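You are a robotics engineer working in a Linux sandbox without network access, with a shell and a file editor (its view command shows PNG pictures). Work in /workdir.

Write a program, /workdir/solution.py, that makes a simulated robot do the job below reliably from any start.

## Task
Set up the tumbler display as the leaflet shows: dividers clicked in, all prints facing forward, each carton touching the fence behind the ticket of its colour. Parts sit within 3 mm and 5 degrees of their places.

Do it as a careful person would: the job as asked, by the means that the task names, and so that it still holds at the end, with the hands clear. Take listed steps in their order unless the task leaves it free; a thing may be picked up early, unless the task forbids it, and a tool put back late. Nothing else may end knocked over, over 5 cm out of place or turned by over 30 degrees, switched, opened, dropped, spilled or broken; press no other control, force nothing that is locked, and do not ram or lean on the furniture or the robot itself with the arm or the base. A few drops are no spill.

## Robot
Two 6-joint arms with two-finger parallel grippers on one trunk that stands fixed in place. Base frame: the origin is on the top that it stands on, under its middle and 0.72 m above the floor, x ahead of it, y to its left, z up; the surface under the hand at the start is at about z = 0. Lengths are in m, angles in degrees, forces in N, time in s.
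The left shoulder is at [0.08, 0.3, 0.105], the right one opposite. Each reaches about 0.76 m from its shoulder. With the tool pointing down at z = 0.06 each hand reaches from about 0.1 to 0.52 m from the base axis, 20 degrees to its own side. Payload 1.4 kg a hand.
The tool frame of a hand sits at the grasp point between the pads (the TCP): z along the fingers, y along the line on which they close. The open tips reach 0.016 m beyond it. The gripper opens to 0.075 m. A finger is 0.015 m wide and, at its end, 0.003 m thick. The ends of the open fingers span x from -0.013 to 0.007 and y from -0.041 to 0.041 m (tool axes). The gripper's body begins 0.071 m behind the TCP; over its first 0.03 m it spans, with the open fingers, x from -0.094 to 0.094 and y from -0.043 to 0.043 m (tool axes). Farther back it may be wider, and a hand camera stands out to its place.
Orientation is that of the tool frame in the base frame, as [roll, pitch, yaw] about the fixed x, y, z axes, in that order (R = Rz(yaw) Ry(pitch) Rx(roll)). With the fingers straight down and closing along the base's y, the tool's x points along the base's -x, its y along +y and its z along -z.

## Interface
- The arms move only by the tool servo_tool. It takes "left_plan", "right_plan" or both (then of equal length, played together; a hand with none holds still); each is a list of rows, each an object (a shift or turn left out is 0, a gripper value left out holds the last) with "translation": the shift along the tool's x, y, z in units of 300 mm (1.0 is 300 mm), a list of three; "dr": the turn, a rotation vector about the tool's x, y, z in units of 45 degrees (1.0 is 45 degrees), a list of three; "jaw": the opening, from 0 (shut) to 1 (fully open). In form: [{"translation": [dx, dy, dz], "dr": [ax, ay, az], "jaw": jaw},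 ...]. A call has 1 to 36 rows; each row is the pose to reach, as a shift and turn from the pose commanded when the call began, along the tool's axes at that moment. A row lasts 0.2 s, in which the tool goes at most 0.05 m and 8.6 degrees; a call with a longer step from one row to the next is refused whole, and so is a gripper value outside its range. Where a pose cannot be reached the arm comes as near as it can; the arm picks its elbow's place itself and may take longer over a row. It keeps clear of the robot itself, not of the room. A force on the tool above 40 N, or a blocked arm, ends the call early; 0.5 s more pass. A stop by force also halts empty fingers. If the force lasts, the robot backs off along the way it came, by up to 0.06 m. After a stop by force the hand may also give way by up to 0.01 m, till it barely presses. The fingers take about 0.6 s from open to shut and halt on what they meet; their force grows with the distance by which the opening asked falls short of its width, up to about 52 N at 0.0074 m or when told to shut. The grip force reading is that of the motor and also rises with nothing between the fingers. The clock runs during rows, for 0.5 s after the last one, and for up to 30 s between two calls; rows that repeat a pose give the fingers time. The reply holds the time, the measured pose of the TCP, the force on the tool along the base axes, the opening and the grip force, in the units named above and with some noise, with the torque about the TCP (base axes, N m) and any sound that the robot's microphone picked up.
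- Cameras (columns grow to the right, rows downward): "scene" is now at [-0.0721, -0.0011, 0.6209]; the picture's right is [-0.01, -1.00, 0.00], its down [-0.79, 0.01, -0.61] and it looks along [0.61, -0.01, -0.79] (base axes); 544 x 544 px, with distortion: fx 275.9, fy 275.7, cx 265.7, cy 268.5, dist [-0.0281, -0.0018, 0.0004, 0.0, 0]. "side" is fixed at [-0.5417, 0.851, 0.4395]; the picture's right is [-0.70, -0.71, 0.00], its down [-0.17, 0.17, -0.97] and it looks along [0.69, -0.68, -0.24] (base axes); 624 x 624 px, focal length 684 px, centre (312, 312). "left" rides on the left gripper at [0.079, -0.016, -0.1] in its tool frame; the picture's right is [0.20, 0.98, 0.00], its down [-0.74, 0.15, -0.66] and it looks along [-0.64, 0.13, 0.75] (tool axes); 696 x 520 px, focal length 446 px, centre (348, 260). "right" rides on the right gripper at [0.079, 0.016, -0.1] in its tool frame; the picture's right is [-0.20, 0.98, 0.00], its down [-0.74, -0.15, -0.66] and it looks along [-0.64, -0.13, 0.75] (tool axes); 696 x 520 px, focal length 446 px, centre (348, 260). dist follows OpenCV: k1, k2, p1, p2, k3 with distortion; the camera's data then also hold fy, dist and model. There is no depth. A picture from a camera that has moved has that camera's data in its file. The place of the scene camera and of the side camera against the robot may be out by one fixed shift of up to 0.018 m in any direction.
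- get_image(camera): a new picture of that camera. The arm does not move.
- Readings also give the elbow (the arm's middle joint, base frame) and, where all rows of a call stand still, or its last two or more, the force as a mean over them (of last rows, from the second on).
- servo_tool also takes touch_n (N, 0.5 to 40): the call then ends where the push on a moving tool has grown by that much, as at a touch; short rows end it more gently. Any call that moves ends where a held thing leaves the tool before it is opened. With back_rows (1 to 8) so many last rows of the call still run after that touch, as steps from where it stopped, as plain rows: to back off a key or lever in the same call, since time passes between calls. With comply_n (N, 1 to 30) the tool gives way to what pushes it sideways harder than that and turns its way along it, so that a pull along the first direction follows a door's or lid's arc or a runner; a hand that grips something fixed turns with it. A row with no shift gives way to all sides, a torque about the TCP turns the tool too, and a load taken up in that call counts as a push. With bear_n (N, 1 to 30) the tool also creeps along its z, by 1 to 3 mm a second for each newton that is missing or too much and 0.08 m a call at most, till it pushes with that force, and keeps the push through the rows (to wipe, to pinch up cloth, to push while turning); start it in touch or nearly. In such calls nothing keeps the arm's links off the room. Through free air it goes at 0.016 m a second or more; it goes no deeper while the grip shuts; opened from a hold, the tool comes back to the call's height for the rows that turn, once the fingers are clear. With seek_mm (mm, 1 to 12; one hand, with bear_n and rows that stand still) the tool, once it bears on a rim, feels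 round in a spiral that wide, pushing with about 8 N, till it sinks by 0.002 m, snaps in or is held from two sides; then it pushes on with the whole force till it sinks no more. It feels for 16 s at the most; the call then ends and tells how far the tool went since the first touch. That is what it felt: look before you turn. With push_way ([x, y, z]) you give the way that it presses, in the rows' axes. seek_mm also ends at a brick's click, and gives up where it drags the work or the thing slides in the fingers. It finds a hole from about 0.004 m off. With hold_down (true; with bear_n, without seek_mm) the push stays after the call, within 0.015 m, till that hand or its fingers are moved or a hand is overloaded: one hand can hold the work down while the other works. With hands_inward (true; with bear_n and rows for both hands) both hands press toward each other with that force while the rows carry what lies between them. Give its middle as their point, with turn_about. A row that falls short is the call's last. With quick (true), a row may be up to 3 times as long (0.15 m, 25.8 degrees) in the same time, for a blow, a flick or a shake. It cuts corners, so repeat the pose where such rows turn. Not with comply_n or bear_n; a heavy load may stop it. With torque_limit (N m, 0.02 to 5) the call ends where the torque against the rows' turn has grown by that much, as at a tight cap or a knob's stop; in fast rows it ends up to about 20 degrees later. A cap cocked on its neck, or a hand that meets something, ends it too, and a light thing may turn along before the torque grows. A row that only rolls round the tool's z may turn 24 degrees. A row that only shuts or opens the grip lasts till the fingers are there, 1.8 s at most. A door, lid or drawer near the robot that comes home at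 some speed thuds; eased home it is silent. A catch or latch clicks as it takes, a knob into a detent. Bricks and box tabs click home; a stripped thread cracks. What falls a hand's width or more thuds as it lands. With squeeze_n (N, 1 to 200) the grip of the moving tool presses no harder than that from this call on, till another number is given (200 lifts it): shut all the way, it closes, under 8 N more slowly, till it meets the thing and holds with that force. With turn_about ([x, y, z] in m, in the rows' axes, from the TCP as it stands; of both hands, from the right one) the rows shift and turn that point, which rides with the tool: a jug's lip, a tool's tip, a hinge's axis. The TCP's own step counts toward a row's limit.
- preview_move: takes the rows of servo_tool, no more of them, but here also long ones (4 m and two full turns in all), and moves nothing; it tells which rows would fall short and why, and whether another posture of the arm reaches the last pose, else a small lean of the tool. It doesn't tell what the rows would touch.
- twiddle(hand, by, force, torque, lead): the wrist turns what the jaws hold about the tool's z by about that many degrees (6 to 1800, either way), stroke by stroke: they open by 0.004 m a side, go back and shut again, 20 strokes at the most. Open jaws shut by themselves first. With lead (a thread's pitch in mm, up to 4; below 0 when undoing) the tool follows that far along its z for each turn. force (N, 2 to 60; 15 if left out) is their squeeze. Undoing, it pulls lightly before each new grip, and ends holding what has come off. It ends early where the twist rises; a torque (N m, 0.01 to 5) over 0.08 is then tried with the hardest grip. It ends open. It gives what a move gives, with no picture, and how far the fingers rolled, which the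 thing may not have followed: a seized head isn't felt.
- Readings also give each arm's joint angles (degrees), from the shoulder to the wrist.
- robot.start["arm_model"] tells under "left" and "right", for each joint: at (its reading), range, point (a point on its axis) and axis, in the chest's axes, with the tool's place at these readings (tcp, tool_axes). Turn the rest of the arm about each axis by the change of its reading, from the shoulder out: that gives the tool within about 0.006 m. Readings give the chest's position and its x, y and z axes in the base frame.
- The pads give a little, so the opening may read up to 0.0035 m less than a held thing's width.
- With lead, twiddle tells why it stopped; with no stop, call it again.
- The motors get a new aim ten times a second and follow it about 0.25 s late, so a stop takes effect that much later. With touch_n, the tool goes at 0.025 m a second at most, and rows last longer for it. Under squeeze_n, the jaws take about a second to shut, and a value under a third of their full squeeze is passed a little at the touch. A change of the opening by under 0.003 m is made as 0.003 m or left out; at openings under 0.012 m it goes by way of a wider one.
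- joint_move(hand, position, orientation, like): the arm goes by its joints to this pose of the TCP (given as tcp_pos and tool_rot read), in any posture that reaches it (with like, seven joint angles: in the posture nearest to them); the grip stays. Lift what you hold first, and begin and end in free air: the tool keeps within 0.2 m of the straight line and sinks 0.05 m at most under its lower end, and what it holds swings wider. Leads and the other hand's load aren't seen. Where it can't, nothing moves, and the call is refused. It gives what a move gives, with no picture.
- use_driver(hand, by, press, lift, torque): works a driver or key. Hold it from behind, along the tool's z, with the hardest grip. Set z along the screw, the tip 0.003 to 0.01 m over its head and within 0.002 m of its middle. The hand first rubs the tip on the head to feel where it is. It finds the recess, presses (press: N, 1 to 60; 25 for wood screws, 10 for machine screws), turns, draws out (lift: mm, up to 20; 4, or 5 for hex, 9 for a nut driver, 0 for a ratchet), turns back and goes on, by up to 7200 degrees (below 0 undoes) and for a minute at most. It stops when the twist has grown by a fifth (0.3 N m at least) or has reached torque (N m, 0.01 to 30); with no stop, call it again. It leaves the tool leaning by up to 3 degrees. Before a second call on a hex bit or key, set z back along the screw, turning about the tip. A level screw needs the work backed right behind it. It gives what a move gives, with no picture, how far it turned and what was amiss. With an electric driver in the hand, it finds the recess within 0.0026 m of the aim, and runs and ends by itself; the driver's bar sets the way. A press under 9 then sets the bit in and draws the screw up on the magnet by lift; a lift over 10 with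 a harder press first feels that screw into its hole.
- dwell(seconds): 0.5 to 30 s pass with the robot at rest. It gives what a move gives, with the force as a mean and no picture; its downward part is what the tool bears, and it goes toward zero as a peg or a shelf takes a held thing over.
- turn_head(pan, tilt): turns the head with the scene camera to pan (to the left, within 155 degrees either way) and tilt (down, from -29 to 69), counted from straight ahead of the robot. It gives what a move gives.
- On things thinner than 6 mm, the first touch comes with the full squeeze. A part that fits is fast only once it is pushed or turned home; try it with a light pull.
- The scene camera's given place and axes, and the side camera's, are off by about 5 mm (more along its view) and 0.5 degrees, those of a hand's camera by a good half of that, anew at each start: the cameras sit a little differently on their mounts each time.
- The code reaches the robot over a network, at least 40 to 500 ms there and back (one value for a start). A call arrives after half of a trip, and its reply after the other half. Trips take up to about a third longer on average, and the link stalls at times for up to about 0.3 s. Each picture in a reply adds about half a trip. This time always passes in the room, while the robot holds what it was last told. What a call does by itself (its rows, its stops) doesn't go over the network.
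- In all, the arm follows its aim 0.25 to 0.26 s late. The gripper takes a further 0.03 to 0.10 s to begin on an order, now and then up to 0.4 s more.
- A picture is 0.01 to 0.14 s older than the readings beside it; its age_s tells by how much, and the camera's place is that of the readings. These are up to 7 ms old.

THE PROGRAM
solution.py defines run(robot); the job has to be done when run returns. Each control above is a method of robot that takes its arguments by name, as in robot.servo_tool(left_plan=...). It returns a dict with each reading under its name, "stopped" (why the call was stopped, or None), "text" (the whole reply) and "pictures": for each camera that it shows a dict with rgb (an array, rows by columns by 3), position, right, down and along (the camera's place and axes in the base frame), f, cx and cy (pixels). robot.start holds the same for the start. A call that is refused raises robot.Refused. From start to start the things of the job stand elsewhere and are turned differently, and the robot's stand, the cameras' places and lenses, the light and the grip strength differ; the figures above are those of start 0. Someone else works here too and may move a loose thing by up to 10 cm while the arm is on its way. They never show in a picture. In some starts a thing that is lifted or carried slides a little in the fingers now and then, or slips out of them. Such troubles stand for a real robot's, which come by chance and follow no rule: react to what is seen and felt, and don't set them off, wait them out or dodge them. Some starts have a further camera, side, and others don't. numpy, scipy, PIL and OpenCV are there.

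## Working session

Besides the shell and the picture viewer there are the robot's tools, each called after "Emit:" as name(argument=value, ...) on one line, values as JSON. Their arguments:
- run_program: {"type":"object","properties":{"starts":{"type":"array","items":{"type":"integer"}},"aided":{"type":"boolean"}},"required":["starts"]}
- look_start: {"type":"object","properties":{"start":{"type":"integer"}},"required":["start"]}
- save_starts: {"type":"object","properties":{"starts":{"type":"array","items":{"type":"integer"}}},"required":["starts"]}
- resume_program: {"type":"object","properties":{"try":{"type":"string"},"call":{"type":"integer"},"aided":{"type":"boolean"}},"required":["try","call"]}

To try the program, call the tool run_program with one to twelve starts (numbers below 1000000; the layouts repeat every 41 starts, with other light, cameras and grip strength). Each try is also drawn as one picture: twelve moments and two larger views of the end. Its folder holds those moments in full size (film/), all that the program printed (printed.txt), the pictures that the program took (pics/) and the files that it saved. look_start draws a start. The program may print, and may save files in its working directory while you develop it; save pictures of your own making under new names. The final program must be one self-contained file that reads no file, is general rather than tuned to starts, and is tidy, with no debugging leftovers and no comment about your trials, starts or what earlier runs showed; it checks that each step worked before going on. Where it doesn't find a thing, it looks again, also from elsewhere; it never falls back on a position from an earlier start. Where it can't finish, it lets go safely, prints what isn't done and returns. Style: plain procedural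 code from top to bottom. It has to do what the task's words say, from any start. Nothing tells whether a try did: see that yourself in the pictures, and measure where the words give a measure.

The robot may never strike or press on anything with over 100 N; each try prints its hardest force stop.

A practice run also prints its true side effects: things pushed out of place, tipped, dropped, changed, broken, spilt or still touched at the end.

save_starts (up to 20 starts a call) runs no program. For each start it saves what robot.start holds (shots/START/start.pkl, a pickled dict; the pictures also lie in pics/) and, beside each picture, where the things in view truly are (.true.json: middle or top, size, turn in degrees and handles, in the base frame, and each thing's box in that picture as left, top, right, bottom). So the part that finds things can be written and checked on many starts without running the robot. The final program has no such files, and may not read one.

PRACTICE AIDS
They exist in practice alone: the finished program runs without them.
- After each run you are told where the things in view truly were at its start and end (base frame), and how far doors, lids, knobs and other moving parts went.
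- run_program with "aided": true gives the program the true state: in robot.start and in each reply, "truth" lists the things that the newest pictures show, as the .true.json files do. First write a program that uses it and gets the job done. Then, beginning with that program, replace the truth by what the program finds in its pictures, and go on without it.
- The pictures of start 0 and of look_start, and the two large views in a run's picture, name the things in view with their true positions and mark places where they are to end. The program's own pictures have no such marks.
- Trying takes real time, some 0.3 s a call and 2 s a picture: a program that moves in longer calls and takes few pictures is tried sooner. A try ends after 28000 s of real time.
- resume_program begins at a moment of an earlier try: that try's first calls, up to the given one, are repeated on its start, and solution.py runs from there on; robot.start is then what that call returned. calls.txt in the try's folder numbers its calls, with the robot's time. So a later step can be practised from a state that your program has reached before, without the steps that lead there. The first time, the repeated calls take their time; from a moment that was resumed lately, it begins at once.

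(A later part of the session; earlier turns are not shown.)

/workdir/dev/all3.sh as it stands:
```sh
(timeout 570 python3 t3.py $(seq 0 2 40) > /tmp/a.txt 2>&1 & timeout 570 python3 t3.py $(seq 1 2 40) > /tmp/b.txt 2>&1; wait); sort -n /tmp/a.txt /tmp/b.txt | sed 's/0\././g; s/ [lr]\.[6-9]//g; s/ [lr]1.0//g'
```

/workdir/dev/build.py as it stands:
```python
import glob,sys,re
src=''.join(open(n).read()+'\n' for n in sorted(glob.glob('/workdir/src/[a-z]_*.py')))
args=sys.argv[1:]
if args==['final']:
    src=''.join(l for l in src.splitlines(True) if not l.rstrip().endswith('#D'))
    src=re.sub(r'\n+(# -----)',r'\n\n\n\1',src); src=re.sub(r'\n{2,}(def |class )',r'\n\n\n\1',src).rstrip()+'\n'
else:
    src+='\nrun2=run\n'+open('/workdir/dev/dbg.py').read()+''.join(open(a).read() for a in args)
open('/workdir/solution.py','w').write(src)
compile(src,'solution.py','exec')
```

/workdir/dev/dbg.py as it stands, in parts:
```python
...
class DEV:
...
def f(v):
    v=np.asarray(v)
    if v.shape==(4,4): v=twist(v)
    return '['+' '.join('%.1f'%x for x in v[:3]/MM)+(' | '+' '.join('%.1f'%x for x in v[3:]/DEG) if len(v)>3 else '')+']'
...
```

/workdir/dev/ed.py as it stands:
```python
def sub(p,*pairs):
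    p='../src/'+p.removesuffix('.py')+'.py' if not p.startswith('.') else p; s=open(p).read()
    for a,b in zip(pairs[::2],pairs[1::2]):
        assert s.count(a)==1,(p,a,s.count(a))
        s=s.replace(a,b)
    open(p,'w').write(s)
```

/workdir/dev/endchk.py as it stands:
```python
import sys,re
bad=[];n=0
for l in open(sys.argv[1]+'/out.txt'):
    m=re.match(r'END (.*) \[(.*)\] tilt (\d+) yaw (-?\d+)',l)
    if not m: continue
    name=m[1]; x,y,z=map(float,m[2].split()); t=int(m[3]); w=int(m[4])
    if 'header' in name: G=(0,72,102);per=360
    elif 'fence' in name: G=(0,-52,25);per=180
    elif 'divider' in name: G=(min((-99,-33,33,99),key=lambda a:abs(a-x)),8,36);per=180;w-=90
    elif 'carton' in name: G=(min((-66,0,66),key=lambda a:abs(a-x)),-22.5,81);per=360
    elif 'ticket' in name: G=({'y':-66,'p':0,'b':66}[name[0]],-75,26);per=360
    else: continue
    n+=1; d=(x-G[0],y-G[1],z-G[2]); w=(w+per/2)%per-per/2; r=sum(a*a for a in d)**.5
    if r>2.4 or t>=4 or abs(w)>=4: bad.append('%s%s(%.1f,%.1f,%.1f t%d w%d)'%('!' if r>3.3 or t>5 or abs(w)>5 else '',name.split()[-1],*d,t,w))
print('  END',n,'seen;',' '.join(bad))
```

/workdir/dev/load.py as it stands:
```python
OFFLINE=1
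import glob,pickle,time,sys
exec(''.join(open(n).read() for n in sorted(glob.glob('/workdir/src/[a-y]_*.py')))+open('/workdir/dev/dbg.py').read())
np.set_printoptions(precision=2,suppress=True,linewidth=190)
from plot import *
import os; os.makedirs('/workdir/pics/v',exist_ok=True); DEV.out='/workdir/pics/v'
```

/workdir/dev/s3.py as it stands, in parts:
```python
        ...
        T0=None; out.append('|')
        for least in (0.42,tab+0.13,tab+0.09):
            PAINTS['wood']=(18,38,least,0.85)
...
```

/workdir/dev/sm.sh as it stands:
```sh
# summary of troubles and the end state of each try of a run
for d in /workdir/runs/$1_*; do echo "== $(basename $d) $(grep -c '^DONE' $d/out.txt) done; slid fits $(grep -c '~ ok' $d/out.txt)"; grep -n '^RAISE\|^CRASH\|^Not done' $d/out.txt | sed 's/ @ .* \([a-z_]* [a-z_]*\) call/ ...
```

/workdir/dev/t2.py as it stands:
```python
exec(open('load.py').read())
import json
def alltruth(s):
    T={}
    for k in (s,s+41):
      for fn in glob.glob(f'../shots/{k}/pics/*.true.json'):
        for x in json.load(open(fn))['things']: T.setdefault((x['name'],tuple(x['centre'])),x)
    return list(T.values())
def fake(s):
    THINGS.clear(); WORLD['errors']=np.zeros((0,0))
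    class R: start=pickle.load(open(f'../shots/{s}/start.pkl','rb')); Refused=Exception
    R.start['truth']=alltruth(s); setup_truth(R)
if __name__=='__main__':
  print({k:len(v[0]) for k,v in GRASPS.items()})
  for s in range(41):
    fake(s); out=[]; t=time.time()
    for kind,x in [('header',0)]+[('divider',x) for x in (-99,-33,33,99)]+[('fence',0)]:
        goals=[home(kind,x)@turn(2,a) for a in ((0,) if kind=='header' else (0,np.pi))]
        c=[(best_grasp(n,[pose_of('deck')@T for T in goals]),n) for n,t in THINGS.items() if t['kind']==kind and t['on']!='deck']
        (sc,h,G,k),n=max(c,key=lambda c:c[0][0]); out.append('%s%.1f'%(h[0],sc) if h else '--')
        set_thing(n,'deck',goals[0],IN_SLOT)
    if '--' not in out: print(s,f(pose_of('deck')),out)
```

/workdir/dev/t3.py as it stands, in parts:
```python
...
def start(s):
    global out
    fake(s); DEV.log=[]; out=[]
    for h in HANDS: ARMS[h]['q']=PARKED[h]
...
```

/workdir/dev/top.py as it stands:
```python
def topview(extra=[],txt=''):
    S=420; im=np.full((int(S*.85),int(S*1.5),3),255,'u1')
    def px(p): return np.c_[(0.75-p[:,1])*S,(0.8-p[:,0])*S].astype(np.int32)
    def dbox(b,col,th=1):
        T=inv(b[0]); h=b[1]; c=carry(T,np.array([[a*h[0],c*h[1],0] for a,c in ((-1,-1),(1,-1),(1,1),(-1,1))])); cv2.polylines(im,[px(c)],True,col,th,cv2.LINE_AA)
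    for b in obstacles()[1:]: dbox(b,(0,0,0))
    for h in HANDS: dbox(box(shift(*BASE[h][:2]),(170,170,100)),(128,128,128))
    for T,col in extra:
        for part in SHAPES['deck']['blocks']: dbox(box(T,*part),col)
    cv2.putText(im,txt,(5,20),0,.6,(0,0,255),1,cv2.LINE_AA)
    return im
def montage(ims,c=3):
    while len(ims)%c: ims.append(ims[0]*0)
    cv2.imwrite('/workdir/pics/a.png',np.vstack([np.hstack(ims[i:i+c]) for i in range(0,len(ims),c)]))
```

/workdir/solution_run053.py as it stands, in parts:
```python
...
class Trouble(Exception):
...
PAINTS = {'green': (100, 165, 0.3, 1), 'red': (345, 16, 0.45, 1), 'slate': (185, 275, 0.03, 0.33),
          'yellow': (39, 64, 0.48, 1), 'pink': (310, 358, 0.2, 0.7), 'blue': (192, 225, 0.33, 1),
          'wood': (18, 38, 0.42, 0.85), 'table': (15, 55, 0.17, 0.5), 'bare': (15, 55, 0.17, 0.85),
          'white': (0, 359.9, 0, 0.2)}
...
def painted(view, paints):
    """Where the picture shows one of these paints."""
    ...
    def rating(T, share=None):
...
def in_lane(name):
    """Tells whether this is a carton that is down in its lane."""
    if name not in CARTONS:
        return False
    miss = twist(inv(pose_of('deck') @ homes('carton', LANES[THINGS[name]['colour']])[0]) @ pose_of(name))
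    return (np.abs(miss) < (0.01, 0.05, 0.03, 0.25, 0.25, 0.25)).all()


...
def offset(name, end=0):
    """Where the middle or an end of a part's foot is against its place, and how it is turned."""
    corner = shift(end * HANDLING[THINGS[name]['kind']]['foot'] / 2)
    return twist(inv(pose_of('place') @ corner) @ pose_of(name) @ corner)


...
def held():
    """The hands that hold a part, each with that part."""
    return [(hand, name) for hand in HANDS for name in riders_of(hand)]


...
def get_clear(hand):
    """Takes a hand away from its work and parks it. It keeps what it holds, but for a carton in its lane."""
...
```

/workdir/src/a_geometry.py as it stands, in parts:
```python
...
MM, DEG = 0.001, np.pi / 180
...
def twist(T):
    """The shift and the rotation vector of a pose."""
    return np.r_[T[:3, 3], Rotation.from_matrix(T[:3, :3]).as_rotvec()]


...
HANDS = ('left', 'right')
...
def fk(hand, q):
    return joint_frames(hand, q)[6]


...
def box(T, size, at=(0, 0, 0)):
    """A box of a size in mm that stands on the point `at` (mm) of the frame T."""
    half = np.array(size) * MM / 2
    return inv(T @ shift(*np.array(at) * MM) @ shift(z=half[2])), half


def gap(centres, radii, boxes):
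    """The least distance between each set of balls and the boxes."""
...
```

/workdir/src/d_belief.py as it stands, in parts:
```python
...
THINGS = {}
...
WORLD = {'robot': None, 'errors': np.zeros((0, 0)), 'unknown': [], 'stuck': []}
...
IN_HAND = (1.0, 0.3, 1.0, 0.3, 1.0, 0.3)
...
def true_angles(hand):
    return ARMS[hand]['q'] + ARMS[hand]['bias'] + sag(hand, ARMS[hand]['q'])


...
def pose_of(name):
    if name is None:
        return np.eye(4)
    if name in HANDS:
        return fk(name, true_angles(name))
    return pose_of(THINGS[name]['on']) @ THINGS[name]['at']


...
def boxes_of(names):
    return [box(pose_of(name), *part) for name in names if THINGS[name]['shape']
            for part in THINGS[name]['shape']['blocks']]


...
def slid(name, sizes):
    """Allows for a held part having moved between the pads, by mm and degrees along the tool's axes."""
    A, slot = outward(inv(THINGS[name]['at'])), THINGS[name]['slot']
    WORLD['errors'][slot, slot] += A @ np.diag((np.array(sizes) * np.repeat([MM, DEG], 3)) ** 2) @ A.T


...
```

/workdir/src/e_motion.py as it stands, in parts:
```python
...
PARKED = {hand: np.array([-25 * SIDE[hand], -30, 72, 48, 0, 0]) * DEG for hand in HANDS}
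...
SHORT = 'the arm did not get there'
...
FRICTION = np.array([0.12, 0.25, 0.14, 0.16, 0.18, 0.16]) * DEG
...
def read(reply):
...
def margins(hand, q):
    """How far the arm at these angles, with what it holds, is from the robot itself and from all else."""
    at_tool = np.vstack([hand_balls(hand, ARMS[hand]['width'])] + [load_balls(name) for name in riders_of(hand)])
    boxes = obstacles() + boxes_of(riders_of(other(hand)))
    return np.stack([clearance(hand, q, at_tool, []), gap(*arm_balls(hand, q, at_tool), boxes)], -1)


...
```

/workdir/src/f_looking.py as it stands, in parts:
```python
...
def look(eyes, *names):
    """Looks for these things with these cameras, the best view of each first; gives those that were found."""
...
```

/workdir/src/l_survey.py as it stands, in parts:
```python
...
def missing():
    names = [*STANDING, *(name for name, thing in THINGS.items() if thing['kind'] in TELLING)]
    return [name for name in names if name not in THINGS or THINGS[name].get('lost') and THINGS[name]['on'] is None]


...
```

View /workdir/pics/a.png

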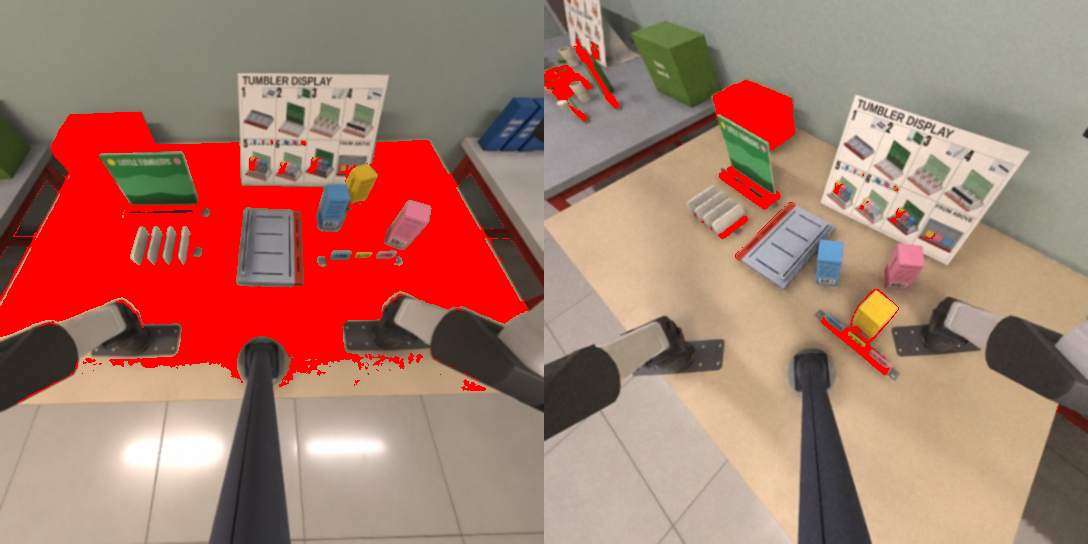

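```bash
cd /workdir/dev; cp -r ../src ../src_bak15; python3 - <<'E'
from ed import sub
sub('f_search', """'wood': (18, 38, 0.42, 0.85), 'table'""", """'wood': (18, 38, 0.08, 0.85), 'table'""")
sub('f_search', """# Ranges of hue (degrees) and of saturation.""", """# Ranges of hue (degrees) and of saturation. For the racks' wood, the least saturation counts from the table's.""")
sub('f_search', """        first, last, least, most = PAINTS[paint]
""", """        first, last, least, most = PAINTS[paint]
        if paint == 'wood':
            least += min(0.36, np.percentile(np.r_[0.3, saturation[painted(view, ['table'])]], 80))
""")
E
sed -i 's/for least in (0.42,tab+0.13,tab+0.09):/for least in (0.1,0.08,0.06):/' s3.py; (timeout 560 python3 s3.py 0 > /tmp/a.txt 2>&1 & timeout 560 python3 s3.py 1 > /tmp/b.txt 2>&1; wait); sort -k3 /tmp/a.txt /tmp/b.txt
```

```text
055_start3005   tab 0.21 | 0.36  0.49  0.54  | 0.51  0.59  0.61 
035_start270    tab 0.21 | 0.64  0.65  0.64  | 0.31  0.31  0.30 
051_start253    tab 0.22 | 0.70  0.70  0.70  | 0.69  0.69  0.69 
036_start272    tab 0.23 | 0.63  0.63  0.63  | 0.56  0.56  0.58 
039_start279    tab 0.23 | 0.65  0.65  0.65  | 0.59  0.59  0.59 
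055_start3009   tab 0.24 | 0.57  0.59  0.58  | 0.13  0.13  0.12 
043_start282    tab 0.24 | 0.65  0.67  0.67  | 0.59  0.56  0.60 
036_start274    tab 0.24 | 0.67  0.67  0.67  | 0.64  0.64  0.64 
033_start264    tab 0.24 | 0.75  0.75  0.75  | 0.09  0.07* 0.07*
036_start275    tab 0.25 | 0.46  0.48  0.45  | 0.43  0.43  0.43 
036_start273    tab 0.25 | 0.62  0.67  0.66  | 0.56  0.56  0.56 
055_start285    tab 0.25 | 0.65  0.64  0.66  | 0.38  0.40  0.41 
054_start3007   tab 0.26 | 0.67  0.67  0.67  | 0.41  0.28  0.42 
035_start266    tab 0.27 | 0.66  0.67  0.67  | 0.52  0.54  0.53 
039_start280    tab 0.27 | 0.71  0.71  0.71  | 0.20  0.19  0.27 
035_start269    tab 0.28 | 0.61  0.62  0.62  | 0.49  0.52  0.49 
035_start268    tab 0.28 | 0.72  0.71  0.72  | 0.52  0.54  0.54 
034_start263    tab 0.28 | 0.73  0.73  0.73  | 0.41  0.41  0.41 
036_start277    tab 0.29 | 0.64  0.68  0.68  | 0.58  0.59  0.57 
039_start251    tab 0.29 | 0.69  0.69  0.71  | 0.58  0.60  0.61 
053_start3006   tab 0.30 | 0.61  0.63  0.63  | 0.41  0.45  0.45 
043_start281    tab 0.30 | 0.68  0.68  0.68  | 0.58  0.58  0.58 
051_start286    tab 0.30 | 0.70  0.70  0.70  | 0.42  0.42  0.42 
048_start3001   tab 0.31 | 0.62  0.62  0.62  | 0.39  0.41  0.44 
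031_start258    tab 0.32 | 0.46  0.46  0.52  | 0.50  0.49  0.49 
054_start3008   tab 0.32 | 0.59  0.58  0.60  | 0.29  0.33  0.32 
030_start256    tab 0.32 | 0.64  0.64  0.66  | 0.48  0.51  0.46 
035_start267    tab 0.33 | 0.55  0.50  0.53  | 0.39  0.41  0.38 
030_start254    tab 0.33 | 0.57  0.52  0.55  | 0.42  0.46  0.46 
043_start284    tab 0.33 | 0.59  0.61  0.61  | 0.45  0.48  0.45 
043_start262    tab 0.33 | 0.61  0.61  0.62  | 0.13  0.13  0.13 
031_start259    tab 0.34 | 0.49  0.49  0.50  | 0.48  0.48  0.48 
039_start278    tab 0.34 | 0.63  0.63  0.63  | 0.34  0.32  0.37*
```

```bash
cd /workdir/dev; grep -n "find(" ../src/*.py | grep -v "def "; python3 - <<'E'
from ed import sub
sub('d_belief', "'unknown': [], 'stuck': []}", "'unknown': [], 'hints': [], 'stuck': []}")
sub('l_survey', """    Tells whether it was found with at least this rating.\"\"\"""", """    Tells whether it was found with at least this rating; a weaker fit is kept as a hint where to look.\"\"\"""")
sub('l_survey', """    if rating < least:
        return False
""", """    if rating < least:
        WORLD['hints'] += [box(T, (20, 20, 20))] if rating > 0.1 and not known else []
        return False
""")
sub('l_survey', """    for swing in (0, 30, -30):
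        if missing():
""", """    WORLD['hints'] = []
    for swing in (0, 30, -30):
        if missing():
""")
sub('l_survey', """    need = np.where(gap(table[:, None], 0, boxes_of(set(missing()) & set(THINGS))) < 0.1, 8.0, 1.0)
""", """    need = np.where(gap(table[:, None], 0, boxes_of(set(missing()) & set(THINGS)) + WORLD['hints']) < 0.1, 8.0, 1.0)
""")
sub('b_shapes', """# Room to stay out of: the brackets at the racks' ends, and what may stand behind the header's rack and the leaflet.
KEEP_OUT = {'header rack': [((271, 24, 11), (0, -22.5, 0)), ((700, 400, 150), (-100, 320, 0))],
""", """# Room to stay out of: the brackets at the racks' ends, the wall, and what may stand behind the header and the leaflet.
KEEP_OUT = {'header rack': [((271, 24, 11), (0, -22.5, 0)), ((700, 400, 150), (-100, 320, 0)),
                            ((3000, 400, 1500), (0, 540, 0))],
""")
sub('e_motion', """    \"\"\"Gives the motors these angles, a row each. Tells why the arm stopped early, if it did.
    After a row that fell short, the aim is known only roughly until the arm next rests in free air.\"\"\"
""", """    \"\"\"Gives the motors these angles, a row each. Tells why the arm stopped early, if it did.\"\"\"
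""")
sub('e_motion', """            arm.update(aim=np.vstack([arm['aim'], part])[:int(short[1]) + 1][-2:].mean(0), adrift=True)
""", """            arm['aim'] = np.vstack([arm['aim'], part])[:int(short[1]) + 1][-2:].mean(0)
""")
sub('e_motion', """    \"\"\"Takes the arm to these true joint angles. The fingers shut to an opening before it, or open to it after.\"\"\"
""", """    \"\"\"Takes the arm to these true joint angles. The fingers shut to an opening before it, or open to it after.
    Rows only tell steps, so the motors' aim drifts from the one on record; where the arm comes to rest shows how far.\"\"\"
""")
sub('e_motion', """        lag = twist(inv(fk(hand, arm['aim'])) @ fk(hand, arm['q']))
        arrived = not stop and norm(lag[:3]) < 0.014 and norm(lag[3:]) < 5 * DEG
        if arm.pop('adrift', False) or not (arrived or stop):
            arm['aim'] = arm['q'] + FRICTION * arm['lead']
        if arrived:
""", """        miss = twist(inv(fk(hand, goal)) @ pose_of(hand))
        arrived = not stop and norm(miss[:3]) < 0.01 and norm(miss[3:]) < 4 * DEG
        DEV.say('    arrive', f(miss))  #D
        if not stop:
            arm['aim'] = arm['aim'] + (true_angles(hand) - goal) * (0.6 if arrived else 1)
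        elif stop == SHORT:
            arm['aim'] = arm['q'] + FRICTION * arm['lead']
        if arrived:
""")
sub('h_parts', """    \"\"\"Looks at a part and at what it is to go into, and gives its offset.\"\"\"
    base = THINGS['place']['on']
    if THINGS[name]['on'] in HANDS:
        slid(name, IN_HAND)
    found = look(eyes, base, name)
    for thing in (base, name):
        if thing not in found and thing not in look({*eyes, 'scene'}, thing):
""", """    \"\"\"Looks at a part and at what it is to go into, and gives its offset. A carton in its lane can do without
    being seen: there it is set by feel, and checked once the hand is off it.\"\"\"
    base = THINGS['place']['on']
    if THINGS[name]['on'] in HANDS:
        slid(name, IN_HAND)
    found = look(eyes, base, name)
    for thing in (base, name):
        if thing not in found and thing not in look({*eyes, 'scene'}, thing) and not in_lane(name):
""")
sub('h_parts', "+= 0.15 * (kind != 'carton')", "+= 0.15 * (kind != 'carton' or in_lane(name))")
sub('z_run', """    for action in (put_back, lay_down):
""", """    for hand, _ in held():
        get_clear(hand)
    for action in (put_back, lay_down):
""")
E
grep -n "tried" ../src/*.py; sed -n 1,163p ../src/g_grasps.py
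```

```text
../src/k_fallen.py:55:            if not find(view, name, 0.5):
../src/l_survey.py:90:                find(view, name)
../src/l_survey.py:113:                    find(view, name)
../src/g_grasps.py:154:    tried = THINGS[name].setdefault('tried', np.zeros((2, 1, both.shape[-1])))
../src/g_grasps.py:155:    return np.where(both > 0, np.sqrt(np.abs(both)) - 0.5 * GRASPS[kind][1] - tried, -np.inf)
../src/h_parts.py:72:    THINGS[name]['tried'][HANDS.index(hand), 0, chosen] += 0.15 * (kind != 'carton' or in_lane(name))
# ---------------------------------------------------------------- choosing grasps

# The steps of the leaflet: each part with its place along the deck, in mm.
LANES = {'yellow': -66, 'pink': 0, 'blue': 66}
STEPS = ([('header', 0)] + [('divider', x) for x in (-99, -33, 33, 99)] + [('fence', 0)]
         + [(kind, x) for kind in ('carton', 'ticket') for x in LANES.values()])
# For each kind of thing, in m and degrees: the opening to come with and to let go with, how far the hand stands
# back, how far it lifts, the length of the foot, its depth in the deck, the tilt and lean to go in with and how
# deep, by how many mm and degrees it may seem off its place in the end, and the opening to pinch its edges.
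HANDLING = {
    'header': dict(opening=0.03, loose=0.016, back=0.06, lift=0.027, foot=0.21, depth=0.031, tilt=4.5, lean=5,
                   deep=0.006, within=(3, 3, 4, 5, 2, 3)),
    'divider': dict(opening=0.022, loose=0.014, back=0.045, lift=0.035, foot=0.08, depth=0.01, tilt=6, lean=7,
                    deep=0.006, within=(4, 4, 5, 7, 5, 5), wide=0.072),
    'fence': dict(opening=0.022, loose=0.012, back=0.04, lift=0.035, foot=0.21, depth=0.011, tilt=5, lean=5,
                  deep=0.006, within=(3, 3, 4, 9, 2, 3), wide=0.052),
    'ticket': dict(opening=0.02, loose=0.012, back=0.035, lift=0.035, foot=0.048, depth=0.011, tilt=7, lean=17,
                   deep=0.003, within=(3, 3, 4, 9, 5, 5), wide=0.062),
    'carton': dict(opening=0.075, loose=0.07, back=0.06, lift=0.03, foot=0.056, depth=0.0, tilt=9, lean=2.5,
                   within=(4.5, 2.4, 3, 5, 5, 4.5)),
    'deck': dict(opening=0.036, loose=0.03, back=0.04, lift=0.0)}
PRESS = {'divider': 26}
NARROW = 0.009


def homes(kind, x):
    """The place of a part on the deck; a plain part may go in either way round."""
    y = {'header': 72, 'divider': 8, 'fence': -52, 'ticket': -75, 'carton': -22.5}[kind]
    rim = 38 if kind == 'header' else 18
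    turns = {'divider': [90, -90], 'fence': [0, 180]}.get(kind, [0])
    return place(x * MM, y * MM, np.array(turns) * DEG, rim * MM - HANDLING[kind]['depth'])


def parts_for(kind, x):
    """The parts that are still to be set and would do for a step."""
    return [name for name, thing in THINGS.items() if thing['kind'] == kind and not thing.get('done')
            and LANES.get(thing.get('colour'), x) == x]


def grasp_set(kind):
    """Poses of the tool on a thing, how much each is disliked, and the way back from it in the tool's axes.
    The deck is held by its ridge. The hand comes to the header's sides and to a ticket's corners from aside."""
    tilts = np.arange(-60, 61, 7.5)
    if kind == 'header':
        spots = [(x, 160, a) for x in np.linspace(-75, 75, 5) for a in tilts]
        spots += [(k * 80, z, k * a) for k in (-1, 1) for z in (65, 80, 100, 130, 160) for a in np.arange(25, 101, 10)]
    else:
        xs, zs = {'divider': (np.arange(-24, 25, 12), [38]), 'fence': (np.arange(-82.5, 83, 16.5), [34]),
                  'carton': ([0], [107, 92]), 'ticket': ([-6, 0, 6], [37]),
                  'deck': (np.arange(-90, 91, 30), [38])}[kind]
        spots = [(x, z - 6 * abs(np.sin(a * DEG)) * (kind != 'deck'), a) for x in xs for z in zs for a in tilts]
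        spots += [(k * 24, 35, k * a) for k in (-1, 1) for a in (30, 35, 40) if kind == 'ticket']
        spots += [(0, 70, k * 90) for k in (-1, 1) if kind == 'carton']
    faces = np.arange(0, 360, 90 if kind == 'carton' else 180) * DEG
    poses = np.array([shift(y=RIDGE[1][1] * MM * (kind == 'deck')) @ turn(2, face) @ shift(x * MM, 0, z * MM)
                      @ turn(1, np.pi + a * DEG) for x, z, a in spots for face in faces])
    best = {'header': 35, 'fence': 45}.get(kind, 0)
    dislike = [abs(abs(x) - best) / SIZE[kind][0] + (a / 70) ** 2 * (0.2 if kind == 'header' else 1)
               for x, _, a in spots]
    body = hand_balls('right', 0)[FINGERS:] * (1, 0, 1, 1)
    free = gap(carry(poses, body[:, :3]), body[:, 3], [box(np.eye(4), SIZE[kind])]) > 0.003
    away = np.tile([0, 0, -HANDLING[kind]['back']], (len(poses), 1))
    aside = np.abs(poses[:, 0, 3]) > {'header': 0.078, 'ticket': 0.02}.get(kind, 1)
    away[aside] = poses[aside, 0, :3] * np.sign(poses[aside, :1, 3]) * (HANDLING[kind]['back'] - 0.005)
    deep = (kind == 'carton') & (poses[:, 2, 3] < 0.095)
    away[deep, 2] -= 0.012
    dislike = np.repeat(dislike, len(faces)) + 0.55 * aside * (kind == 'ticket') - 0.3 * deep
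    return poses[free], dislike[free], shift(*away[free].T)


GRASPS = {kind: grasp_set(kind) for kind in HANDLING}


def entering(kind, end, side, at, tilt=1.0, lean=1.0):
    """The pose of a part against its place. It tilts to one end and leans to one side, so that one corner of its
    foot is the lowest; that corner is this far from where it is to end."""
    how = HANDLING[kind]
    corner = shift(end * how['foot'] / 2)
    return (corner @ shift(*at) @ turn(0, -side * lean * how['lean'] * DEG)
            @ turn(1, end * tilt * how['tilt'] * DEG) @ inv(corner))


# A ticket goes in leaning forward, for the hand has no room before the cartons. Then the opened
# fingers stand it up, so that it drops home: they are where they would hold it in this pose.
TICKET_GUIDE = shift(0, -0.0025, 0.04) @ turn(0, 22 * DEG) @ shift(z=-0.03)
# The poses of the tool from which it nudges a plate upright, how much each is disliked, and the opening to come with.
FENCE_SPOTS = [(x, a, face) for x in np.linspace(-0.099, 0.099, 13) for a in (-0.5, -0.25, 0, 0.25, 0.5)
               for face in (0, np.pi)]
NUDGES = {'ticket': (TICKET_GUIDE @ GRASPS['ticket'][0], GRASPS['ticket'][1], 0.02),
          'fence': (np.array([shift(x, -0.009, 0.028) @ turn(0, 33 * DEG) @ turn(2, face) @ shift(z=0.007 * abs(a))
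                              @ turn(1, np.pi + a) @ shift(z=-0.016) for x, a, face in FENCE_SPOTS]),
                    np.array([3 * abs(x) + a * a for x, a, _ in FENCE_SPOTS]), 0)}


def taking(kind, T):
    """The poses that the tool passes to take a thing at T, for each grasp."""
    G = T @ GRASPS[kind][0]
    return np.stack([G, G @ GRASPS[kind][2], shift(z=HANDLING[kind]['lift']) @ G])


def setting(kind, T, grasps=None):
    """The poses that the tool passes to set a part into its place T, for each grasp."""
    if kind == 'carton':
        above = shift(z=0.06) @ T @ entering(kind, 1, 1, (0.003, 0.008, 0), lean=0)
    else:
        above = T @ entering(kind, 1, -1, (0, 0, 0.03 + HANDLING[kind]['depth']), 0, kind == 'ticket')
    seated, (G, _, away) = T @ TICKET_GUIDE if kind == 'ticket' else T, grasps or GRASPS[kind]
    return np.stack([seated @ G, seated @ G @ away, above @ G])


def ease(hand, poses, opening, boxes, press=0, leeway=0):
    """How easily the arm takes all poses along the first axis, and presses down in the first with a force:
    from 0 (just) to 1; below 0 it can't. In the later ones, where the hand stands back or lifts, the tool may lean."""
    q = ik(hand, poses)
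    q[1, ..., 3] -= np.clip(q[1, ..., 3] - 75 * DEG, 0, 8 * DEG)
    q[2:, ..., 3] -= np.clip(q[2:, ..., 3] - 83 * DEG, 0, 4 * DEG)
    score = np.minimum((slack(q - ARMS[hand]['bias']).min(0) - 1) / 20, 1)
    some = score > 0
    if press and some.any():
        aim = q[0, some] - press * jacobian(hand, q[0, some])[:, 2] / STIFFNESS
        room = clearance(hand, aim, hand_balls(hand, 0)[FINGERS:], ROOM[1:], False) / 0.015
        score[some] = np.minimum(score[some], np.minimum(slack(aim - ARMS[hand]['bias']) / 10 + 0.2, room))
    if boxes and some.any():
        balls = hand_balls(hand, opening)
        body = clearance(hand, q[:, some], balls[FINGERS:], boxes, False, leeway) / 0.015
        fingers = (gap(carry(poses[:, some], balls[:FINGERS, :3]), balls[:FINGERS, 3], boxes) + 0.002) / 0.005
        score[some] = np.minimum(score[some], np.minimum(body, fingers).min(0))
    return score


def off_base(hand, tools, opening):
    """How far the fingers at these poses, as the motors read them, are from the zone kept free round the base."""
    balls = hand_balls(hand, opening)[:FINGERS]
    centres = carry(fk(hand, motor_angles(hand, ik(hand, tools))), balls[:, :3]) - BASE[hand]
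    return (norm(centres[..., :2], axis=-1) - balls[:, 3]).min(-1) - 0.061


def ease_to_take(hand, kind, T, boxes):
    """How easily a hand takes a thing at T, for each grasp. For a ticket, it may come close to the arm's own base."""
    poses = taking(kind, T)
    if kind != 'ticket':
        return ease(hand, poses, HANDLING[kind]['opening'], boxes)
    room = off_base(hand, poses[0], NARROW) + 0.008 * (np.abs(GRASPS[kind][0][:, 0, 3]) > 0.02)
    return np.minimum(ease(hand, poses, HANDLING[kind]['opening'], boxes, leeway=0.008), room / 0.02)


def grasp_scores(name, sources, places):
    """For each hand, each pair of a source and a place, and each grasp: how well it brings a part there."""
    kind = THINGS[name]['kind']
    boxes, how = obstacles(name), HANDLING[kind]
    both = np.array([np.minimum(ease_to_take(hand, kind, sources[:, None], boxes),
                                ease(hand, setting(kind, places[:, None]), how['loose'], boxes, PRESS.get(kind)))
                     for hand in HANDS])
    tried = THINGS[name].setdefault('tried', np.zeros((2, 1, both.shape[-1])))
    return np.where(both > 0, np.sqrt(np.abs(both)) - 0.5 * GRASPS[kind][1] - tried, -np.inf)


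def best_grasp(name, places):
    """The score, hand, grasp and place with which a part gets most easily to one of these places (base frame)."""
    scores = grasp_scores(name, pose_of(name)[None], places)
    hand, k, grasp = np.unravel_index(scores.argmax(), scores.shape)
    return scores.max(), HANDS[hand], grasp, k
```

```bash
cd /workdir/dev; bash all3.sh | cut -c1-200
```

```text
0 [rd 4/4 359 11 -138] t t r1.1 t r1.1 F1.0 F1.0 16s
1 [rd 6/6 375 -111 -101] r.5 l.3 t t F1.0 r.5 F1.0 14s
2 t [rd 10/10 325 -318 -85] r.5 r.5 t [rh 1/1 325 -338 -75] t t F1.0 F1.0 22s
3 [rd 11/11 271 -136 166] r.5 r.5 F1.0 [rh 12/13 271 -156 -74] [lh 1/1 271 -176 -64] F1.0 9s
4 [rd 1/1 254 -107 173] r.5 F1.0 [rh 16/17 234 -127 -27] F1.0 7s
5 [ld 17/17 387 81 -149] l.3 t l1.1 t r1.1 t r1.1 F1.0 r.4 F1.0 18s
6 [rd 4/4 300 -102 -99] [rh 12/12 280 -202 141] l.4 r.4 F1.0 r.5 r.5 [rh 2/2 320 -202 151] r-.0 F1.0 13s
7 [ld 4/4 322 31 -138] r1.1 t r1.1 t F1.0 F1.0 14s
8 [rd 7/7 365 12 -130] t l1.1 t r1.1 t r1.1 F1.0 F1.0 15s
9 [ld 10/10 263 16 -105] t r1.1 r1.1 F1.0 F.9 9s
10 [ld 12/12 293 -2 -107] t r1.1 t r1.1 t F1.0 F1.0 18s
11 [rd 7/7 384 -169 6] t F1.0 F.9 10s
12 [ld 11/17 241 143 -120] [ld 6/6 281 163 -60] r.2 l.5 [lh 3/3 261 123 -90] t t t r1.1 F1.0 F1.0 25s
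13 [rd 3/3 366 6 -141] t l1.1 t t r1.1 F1.0 F1.0 16s
14 [rd 8/8 317 -149 -7] t t F1.0 F1.0 15s
15 [rd 4/4 362 -193 -1] t t t F1.0 F.4 17s
16 [ld 7/7 304 -94 -92] l.4 t F1.0 [lh 4/4 244 -114 -52] r-.0 F1.0 12s
17 [rd 5/5 305 -250 -141] t F1.0 [rh 5/6 305 -250 -91] r.5 F1.0 15s
18 t [rd 4/4 314 -258 -89] r.5 r.5 [lh 8/9 274 -158 -9] t t F1.0 r.5 F1.0 25s
19 [rd 10/10 290 -246 -176] r.5 r1.1 t F1.0 [rh 9/9 310 -266 -86] F1.0 15s
20 [ld 11/11 236 -87 -119] t r1.1 t r1.1 F1.0 F1.0 12s
21 [ld 3/3 275 10 -117] t r1.1 t r.5 F1.0 F1.0 15s
22 [rd 12/14 359 -205 -62] [rd 2/2 359 -185 -42] t F1.0 F1.0 18s
23 [ld 9/9 308 3 -106] t l1.1 t r1.1 t F1.0 F1.0 15s
24 [rd 16/16 287 -133 164] r.5 F1.0 [rh 12/13 307 -233 -86] r.5 F1.0 6s
25 [rd 9/9 383 -157 6] r1.1 t F1.0 F.9 11s
26 [ld 15/15 349 5 -134] t r1.1 F1.0 F1.0 9s
27 [ld 13/13 351 21 -133] t r1.1 t r1.1 F1.0 F1.0 12s
28 t r1.1 t r1.1 F1.0 r.4 [rh 2/2 347 16 -140] F1.0 11s
29 [ld 13/13 363 8 -133] F1.0 F1.0 5s
30 [rd 10/10 249 -81 -115] t F1.0 F1.0 10s
31 [ld 11/11 358 -6 -120] t r1.1 t r1.1 F1.0 F1.0 11s
32 [rd 8/8 357 -226 -83] r.4 t r1.1 [lh 7/7 417 -246 -13] t t r.5 F1.0 F1.0 21s
33 [ld 4/4 303 -3 -104] r.5 t r1.1 t r1.1 F1.0 F1.0 13s
34 [rd 11/11 324 -245 -84] r.4 r.4 [lh 6/8 324 -245 -24] [rh 2/2 324 -225 -4] F1.0 F.6 11s
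35 [rd 8/8 374 -16 -117] t r1.1 F1.0 F1.0 9s
36 [ld 10/10 347 0 -129] t r1.1 t r1.1 t F1.0 F1.0 9s
37 [rd 5/6 363 -242 -75] r.4 r.4 [lh 5/9 323 -242 -25] [rh 4/4 343 -222 15] t t F1.0 F.8 22s
38 [ld 13/13 357 -18 -110] t l1.1 t r1.1 t r1.1 F1.0 F1.0 11s
39 [rd 7/7 352 -139 -3] l.5 l.5 t F1.0 F.9 10s
40 [rd 13/13 362 -169 -26] l.5 t F1.0 F1.0 9s
```

```bash
cd /workdir/dev; cat > s5.py <<'E'
exec(open('t3.py').read().split("if __name__")[0])
o=[]
for s in range(41):
    start(s)
    o.append('%d:%s'%(s,'/'.join('%.0f'%(margins(h,PARKED[h])[1]/MM) for h in HANDS)))
print(' '.join(o))
E
python3 s5.py; python3 build.py
```

```text
Traceback (most recent call last):
  File "/workdir/dev/s5.py", line 1, in <module>
    exec(open('t3.py').read().split("if __name__")[0])
    ~~~~^^^^^^^^^^^^^^^^^^^^^^^^^^^^^^^^^^^^^^^^^^^^^^
  File "<string>", line 1
    exec(open('t2.py').read().split("
                                    ^
SyntaxError: unterminated string literal (detected at line 1)
```

```bash
cd /workdir/dev; sed -i '1s/.*/exec(open("t3.py").read().split("\\nif __name__")[0])/' s5.py; python3 s5.py
```

```text
0:118/118 1:118/118 2:118/118 3:118/118 4:118/106 5:118/118 6:93/62 7:118/118 8:118/118 9:118/118 10:118/118 11:118/118 12:118/82 13:118/118 14:118/118 15:118/118 16:93/94 17:118/118 18:118/118 19:118/118 20:118/118 21:118/118 22:118/118 23:118/118 24:118/118 25:118/118 26:118/118 27:118/118 28:118/118 29:118/118 30:118/118 31:118/118 32:118/118 33:118/118 34:118/118 35:118/118 36:118/118 37:118/118 38:118/118 39:118/118 40:118/118
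```

Emit:
run_program(starts=[3005,3009,2999], aided=true)

```text
start 3005: the program ran to its end; ended at 1475 s after 865 calls; force stops 0; side effects: none; picture: runs/056_start3005/film.png
truly, at the start (base frame, m): display deck middle [0.361, 0.043, 0.019], turned 140.0 degrees; front fence middle [0.593, 0.185, 0.023], turned -135.0 degrees; header board middle [0.625, 0.153, 0.1], turned -135.0 degrees; little tumbler carton middle [0.101, -0.142, 0.063], turned 40.0 degrees; yellow price ticket middle [0.064, -0.106, 0.024], turned -135.0 degrees; little tumbler carton middle [0.223, -0.243, 0.063], turned 79.0 degrees; pink price ticket middle [0.02, -0.15, 0.024], turned -135.0 degrees; little tumbler carton middle [0.247, -0.062, 0.063], turned 79.0 degrees; blue price ticket middle [0.107, -0.062, 0.024], turned -135.0 degrees; lane divider middle [0.523, 0.297, 0.034], turned -135.0 degrees; lane divider middle [0.495, 0.269, 0.034], turned -135.0 degrees; lane divider middle [0.467, 0.24, 0.034], turned -135.0 degrees; lane divider middle [0.438, 0.212, 0.034], turned -135.0 degrees; leaflet middle [0.461, -0.291, 0.133], turned -128.0 degrees
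truly, at the end (base frame, m): display deck middle [0.287, 0.144, 0.019], turned -75.0 degrees; front fence middle [0.235, 0.131, 0.025], turned -75.0 degrees; header board middle [0.358, 0.164, 0.102], turned -75.0 degrees; little tumbler carton middle [0.248, 0.2, 0.081], turned -75.0 degrees; yellow price ticket middle [0.064, -0.106, 0.024], turned -135.0 degrees; little tumbler carton middle [0.264, 0.139, 0.081], turned -75.0 degrees; pink price ticket middle [0.02, -0.15, 0.024], turned -135.0 degrees; little tumbler carton middle [0.376, -0.195, 0.028], turned 143.0 degrees; blue price ticket middle [0.107, -0.062, 0.024], turned -135.0 degrees; lane divider middle [0.303, 0.114, 0.036], turned -75.0 degrees; lane divider middle [0.286, 0.178, 0.036], turned -75.0 degrees; lane divider middle [0.269, 0.242, 0.036], turned -75.0 degrees; lane divider middle [0.32, 0.051, 0.036], turned -75.0 degrees

start 3009: the program ran to its end; ended at 2846 s after 1833 calls; force stops 0; side effects: none; picture: runs/056_start3009/film.png
truly, at the start (base frame, m): display deck middle [0.244, -0.114, 0.019], turned -22.0 degrees; front fence middle [0.288, 0.2, 0.023], turned -90.0 degrees; header board middle [0.334, 0.2, 0.1], turned -90.0 degrees; little tumbler carton middle [0.357, -0.396, 0.063], turned 70.0 degrees; yellow price ticket middle [0.12, -0.38, 0.024], turned -90.0 degrees; little tumbler carton middle [0.215, -0.503, 0.063], turned -14.0 degrees; pink price ticket middle [0.12, -0.442, 0.024], turned -90.0 degrees; little tumbler carton middle [0.248, -0.336, 0.063], turned 69.0 degrees; blue price ticket middle [0.12, -0.318, 0.024], turned -90.0 degrees; lane divider middle [0.16, 0.23, 0.034], turned -90.0 degrees; lane divider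 middle [0.16, 0.19, 0.034], turned -90.0 degrees; lane divider middle [0.16, 0.15, 0.034], turned -90.0 degrees; lane divider middle [0.16, 0.11, 0.034], turned -90.0 degrees; tumbler shipping case middle [0.55, 0.41, 0.068], turned -87.0 degrees; leaflet middle [0.538, -0.091, 0.133], turned -97.0 degrees
truly, at the end (base frame, m): display deck middle [0.27, -0.086, 0.019], turned -55.0 degrees; front fence middle [0.227, -0.115, 0.025], turned 125.0 degrees; header board middle [0.329, -0.045, 0.102], turned -55.0 degrees; little tumbler carton middle [0.213, -0.044, 0.081], turned -55.0 degrees; yellow price ticket middle [0.17, -0.074, 0.026], turned -55.0 degrees; little tumbler carton middle [0.251, -0.097, 0.081], turned -56.0 degrees; pink price ticket middle [0.207, -0.128, 0.026], turned -55.0 degrees; little tumbler carton middle [0.289, -0.151, 0.081], turned -59.0 degrees; blue price ticket middle [0.245, -0.182, 0.026], turned -55.0 degrees; lane divider middle [0.333, -0.163, 0.036], turned 125.0 degrees; lane divider middle [0.295, -0.108, 0.036], turned -56.0 degrees; lane divider middle [0.258, -0.054, 0.036], turned -55.0 degrees; lane divider middle [0.22, 0.0, 0.036], turned -55.0 degrees

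start 2999: the program ran to its end; ended at 1901 s after 1116 calls; force stops 0; side effects: none; picture: runs/056_start2999/film.png
truly, at the start (base frame, m): display deck middle [0.28, -0.102, 0.019], turned -59.0 degrees; front fence middle [0.288, 0.2, 0.023], turned -90.0 degrees; header board middle [0.334, 0.2, 0.1], turned -90.0 degrees; little tumbler carton middle [0.219, -0.387, 0.063], turned 109.0 degrees; yellow price ticket middle [0.12, -0.38, 0.024], turned -90.0 degrees; little tumbler carton middle [0.31, -0.411, 0.063], turned -177.0 degrees; pink price ticket middle [0.12, -0.442, 0.024], turned -90.0 degrees; little tumbler carton middle [0.178, -0.304, 0.063], turned 94.0 degrees; blue price ticket middle [0.12, -0.318, 0.024], turned -90.0 degrees; lane divider middle [0.16, 0.23, 0.034], turned -90.0 degrees; lane divider middle [0.16, 0.19, 0.034], turned -90.0 degrees; lane divider middle [0.16, 0.15, 0.034], turned -90.0 degrees; lane divider middle [0.16, 0.11, 0.034], turned -90.0 degrees; tumbler shipping case middle [0.55, 0.41, 0.068], turned -87.0 degrees
truly, at the end (base frame, m): display deck middle [0.282, -0.285, 0.019], turned 111.0 degrees; front fence middle [0.33, -0.266, 0.025], turned -69.0 degrees; header board middle [0.213, -0.312, 0.102], turned 111.0 degrees; little tumbler carton middle [0.324, -0.338, 0.081], turned 113.0 degrees; yellow price ticket middle [0.12, -0.38, 0.024], turned -90.0 degrees; little tumbler carton middle [0.301, -0.275, 0.081], turned 111.0 degrees; pink price ticket middle [0.12, -0.442, 0.024], turned -90.0 degrees; little tumbler carton middle [0.278, -0.213, 0.081], turned 111.0 degrees; blue price ticket middle [0.12, -0.318, 0.024], turned -90.0 degrees; lane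 divider middle [0.239, -0.196, 0.036], turned -69.0 degrees; lane divider middle [0.263, -0.257, 0.036], turned -69.0 degrees; lane divider middle [0.309, -0.381, 0.036], turned 111.0 degrees; lane divider middle [0.286, -0.319, 0.036], turned 111.0 degrees
```

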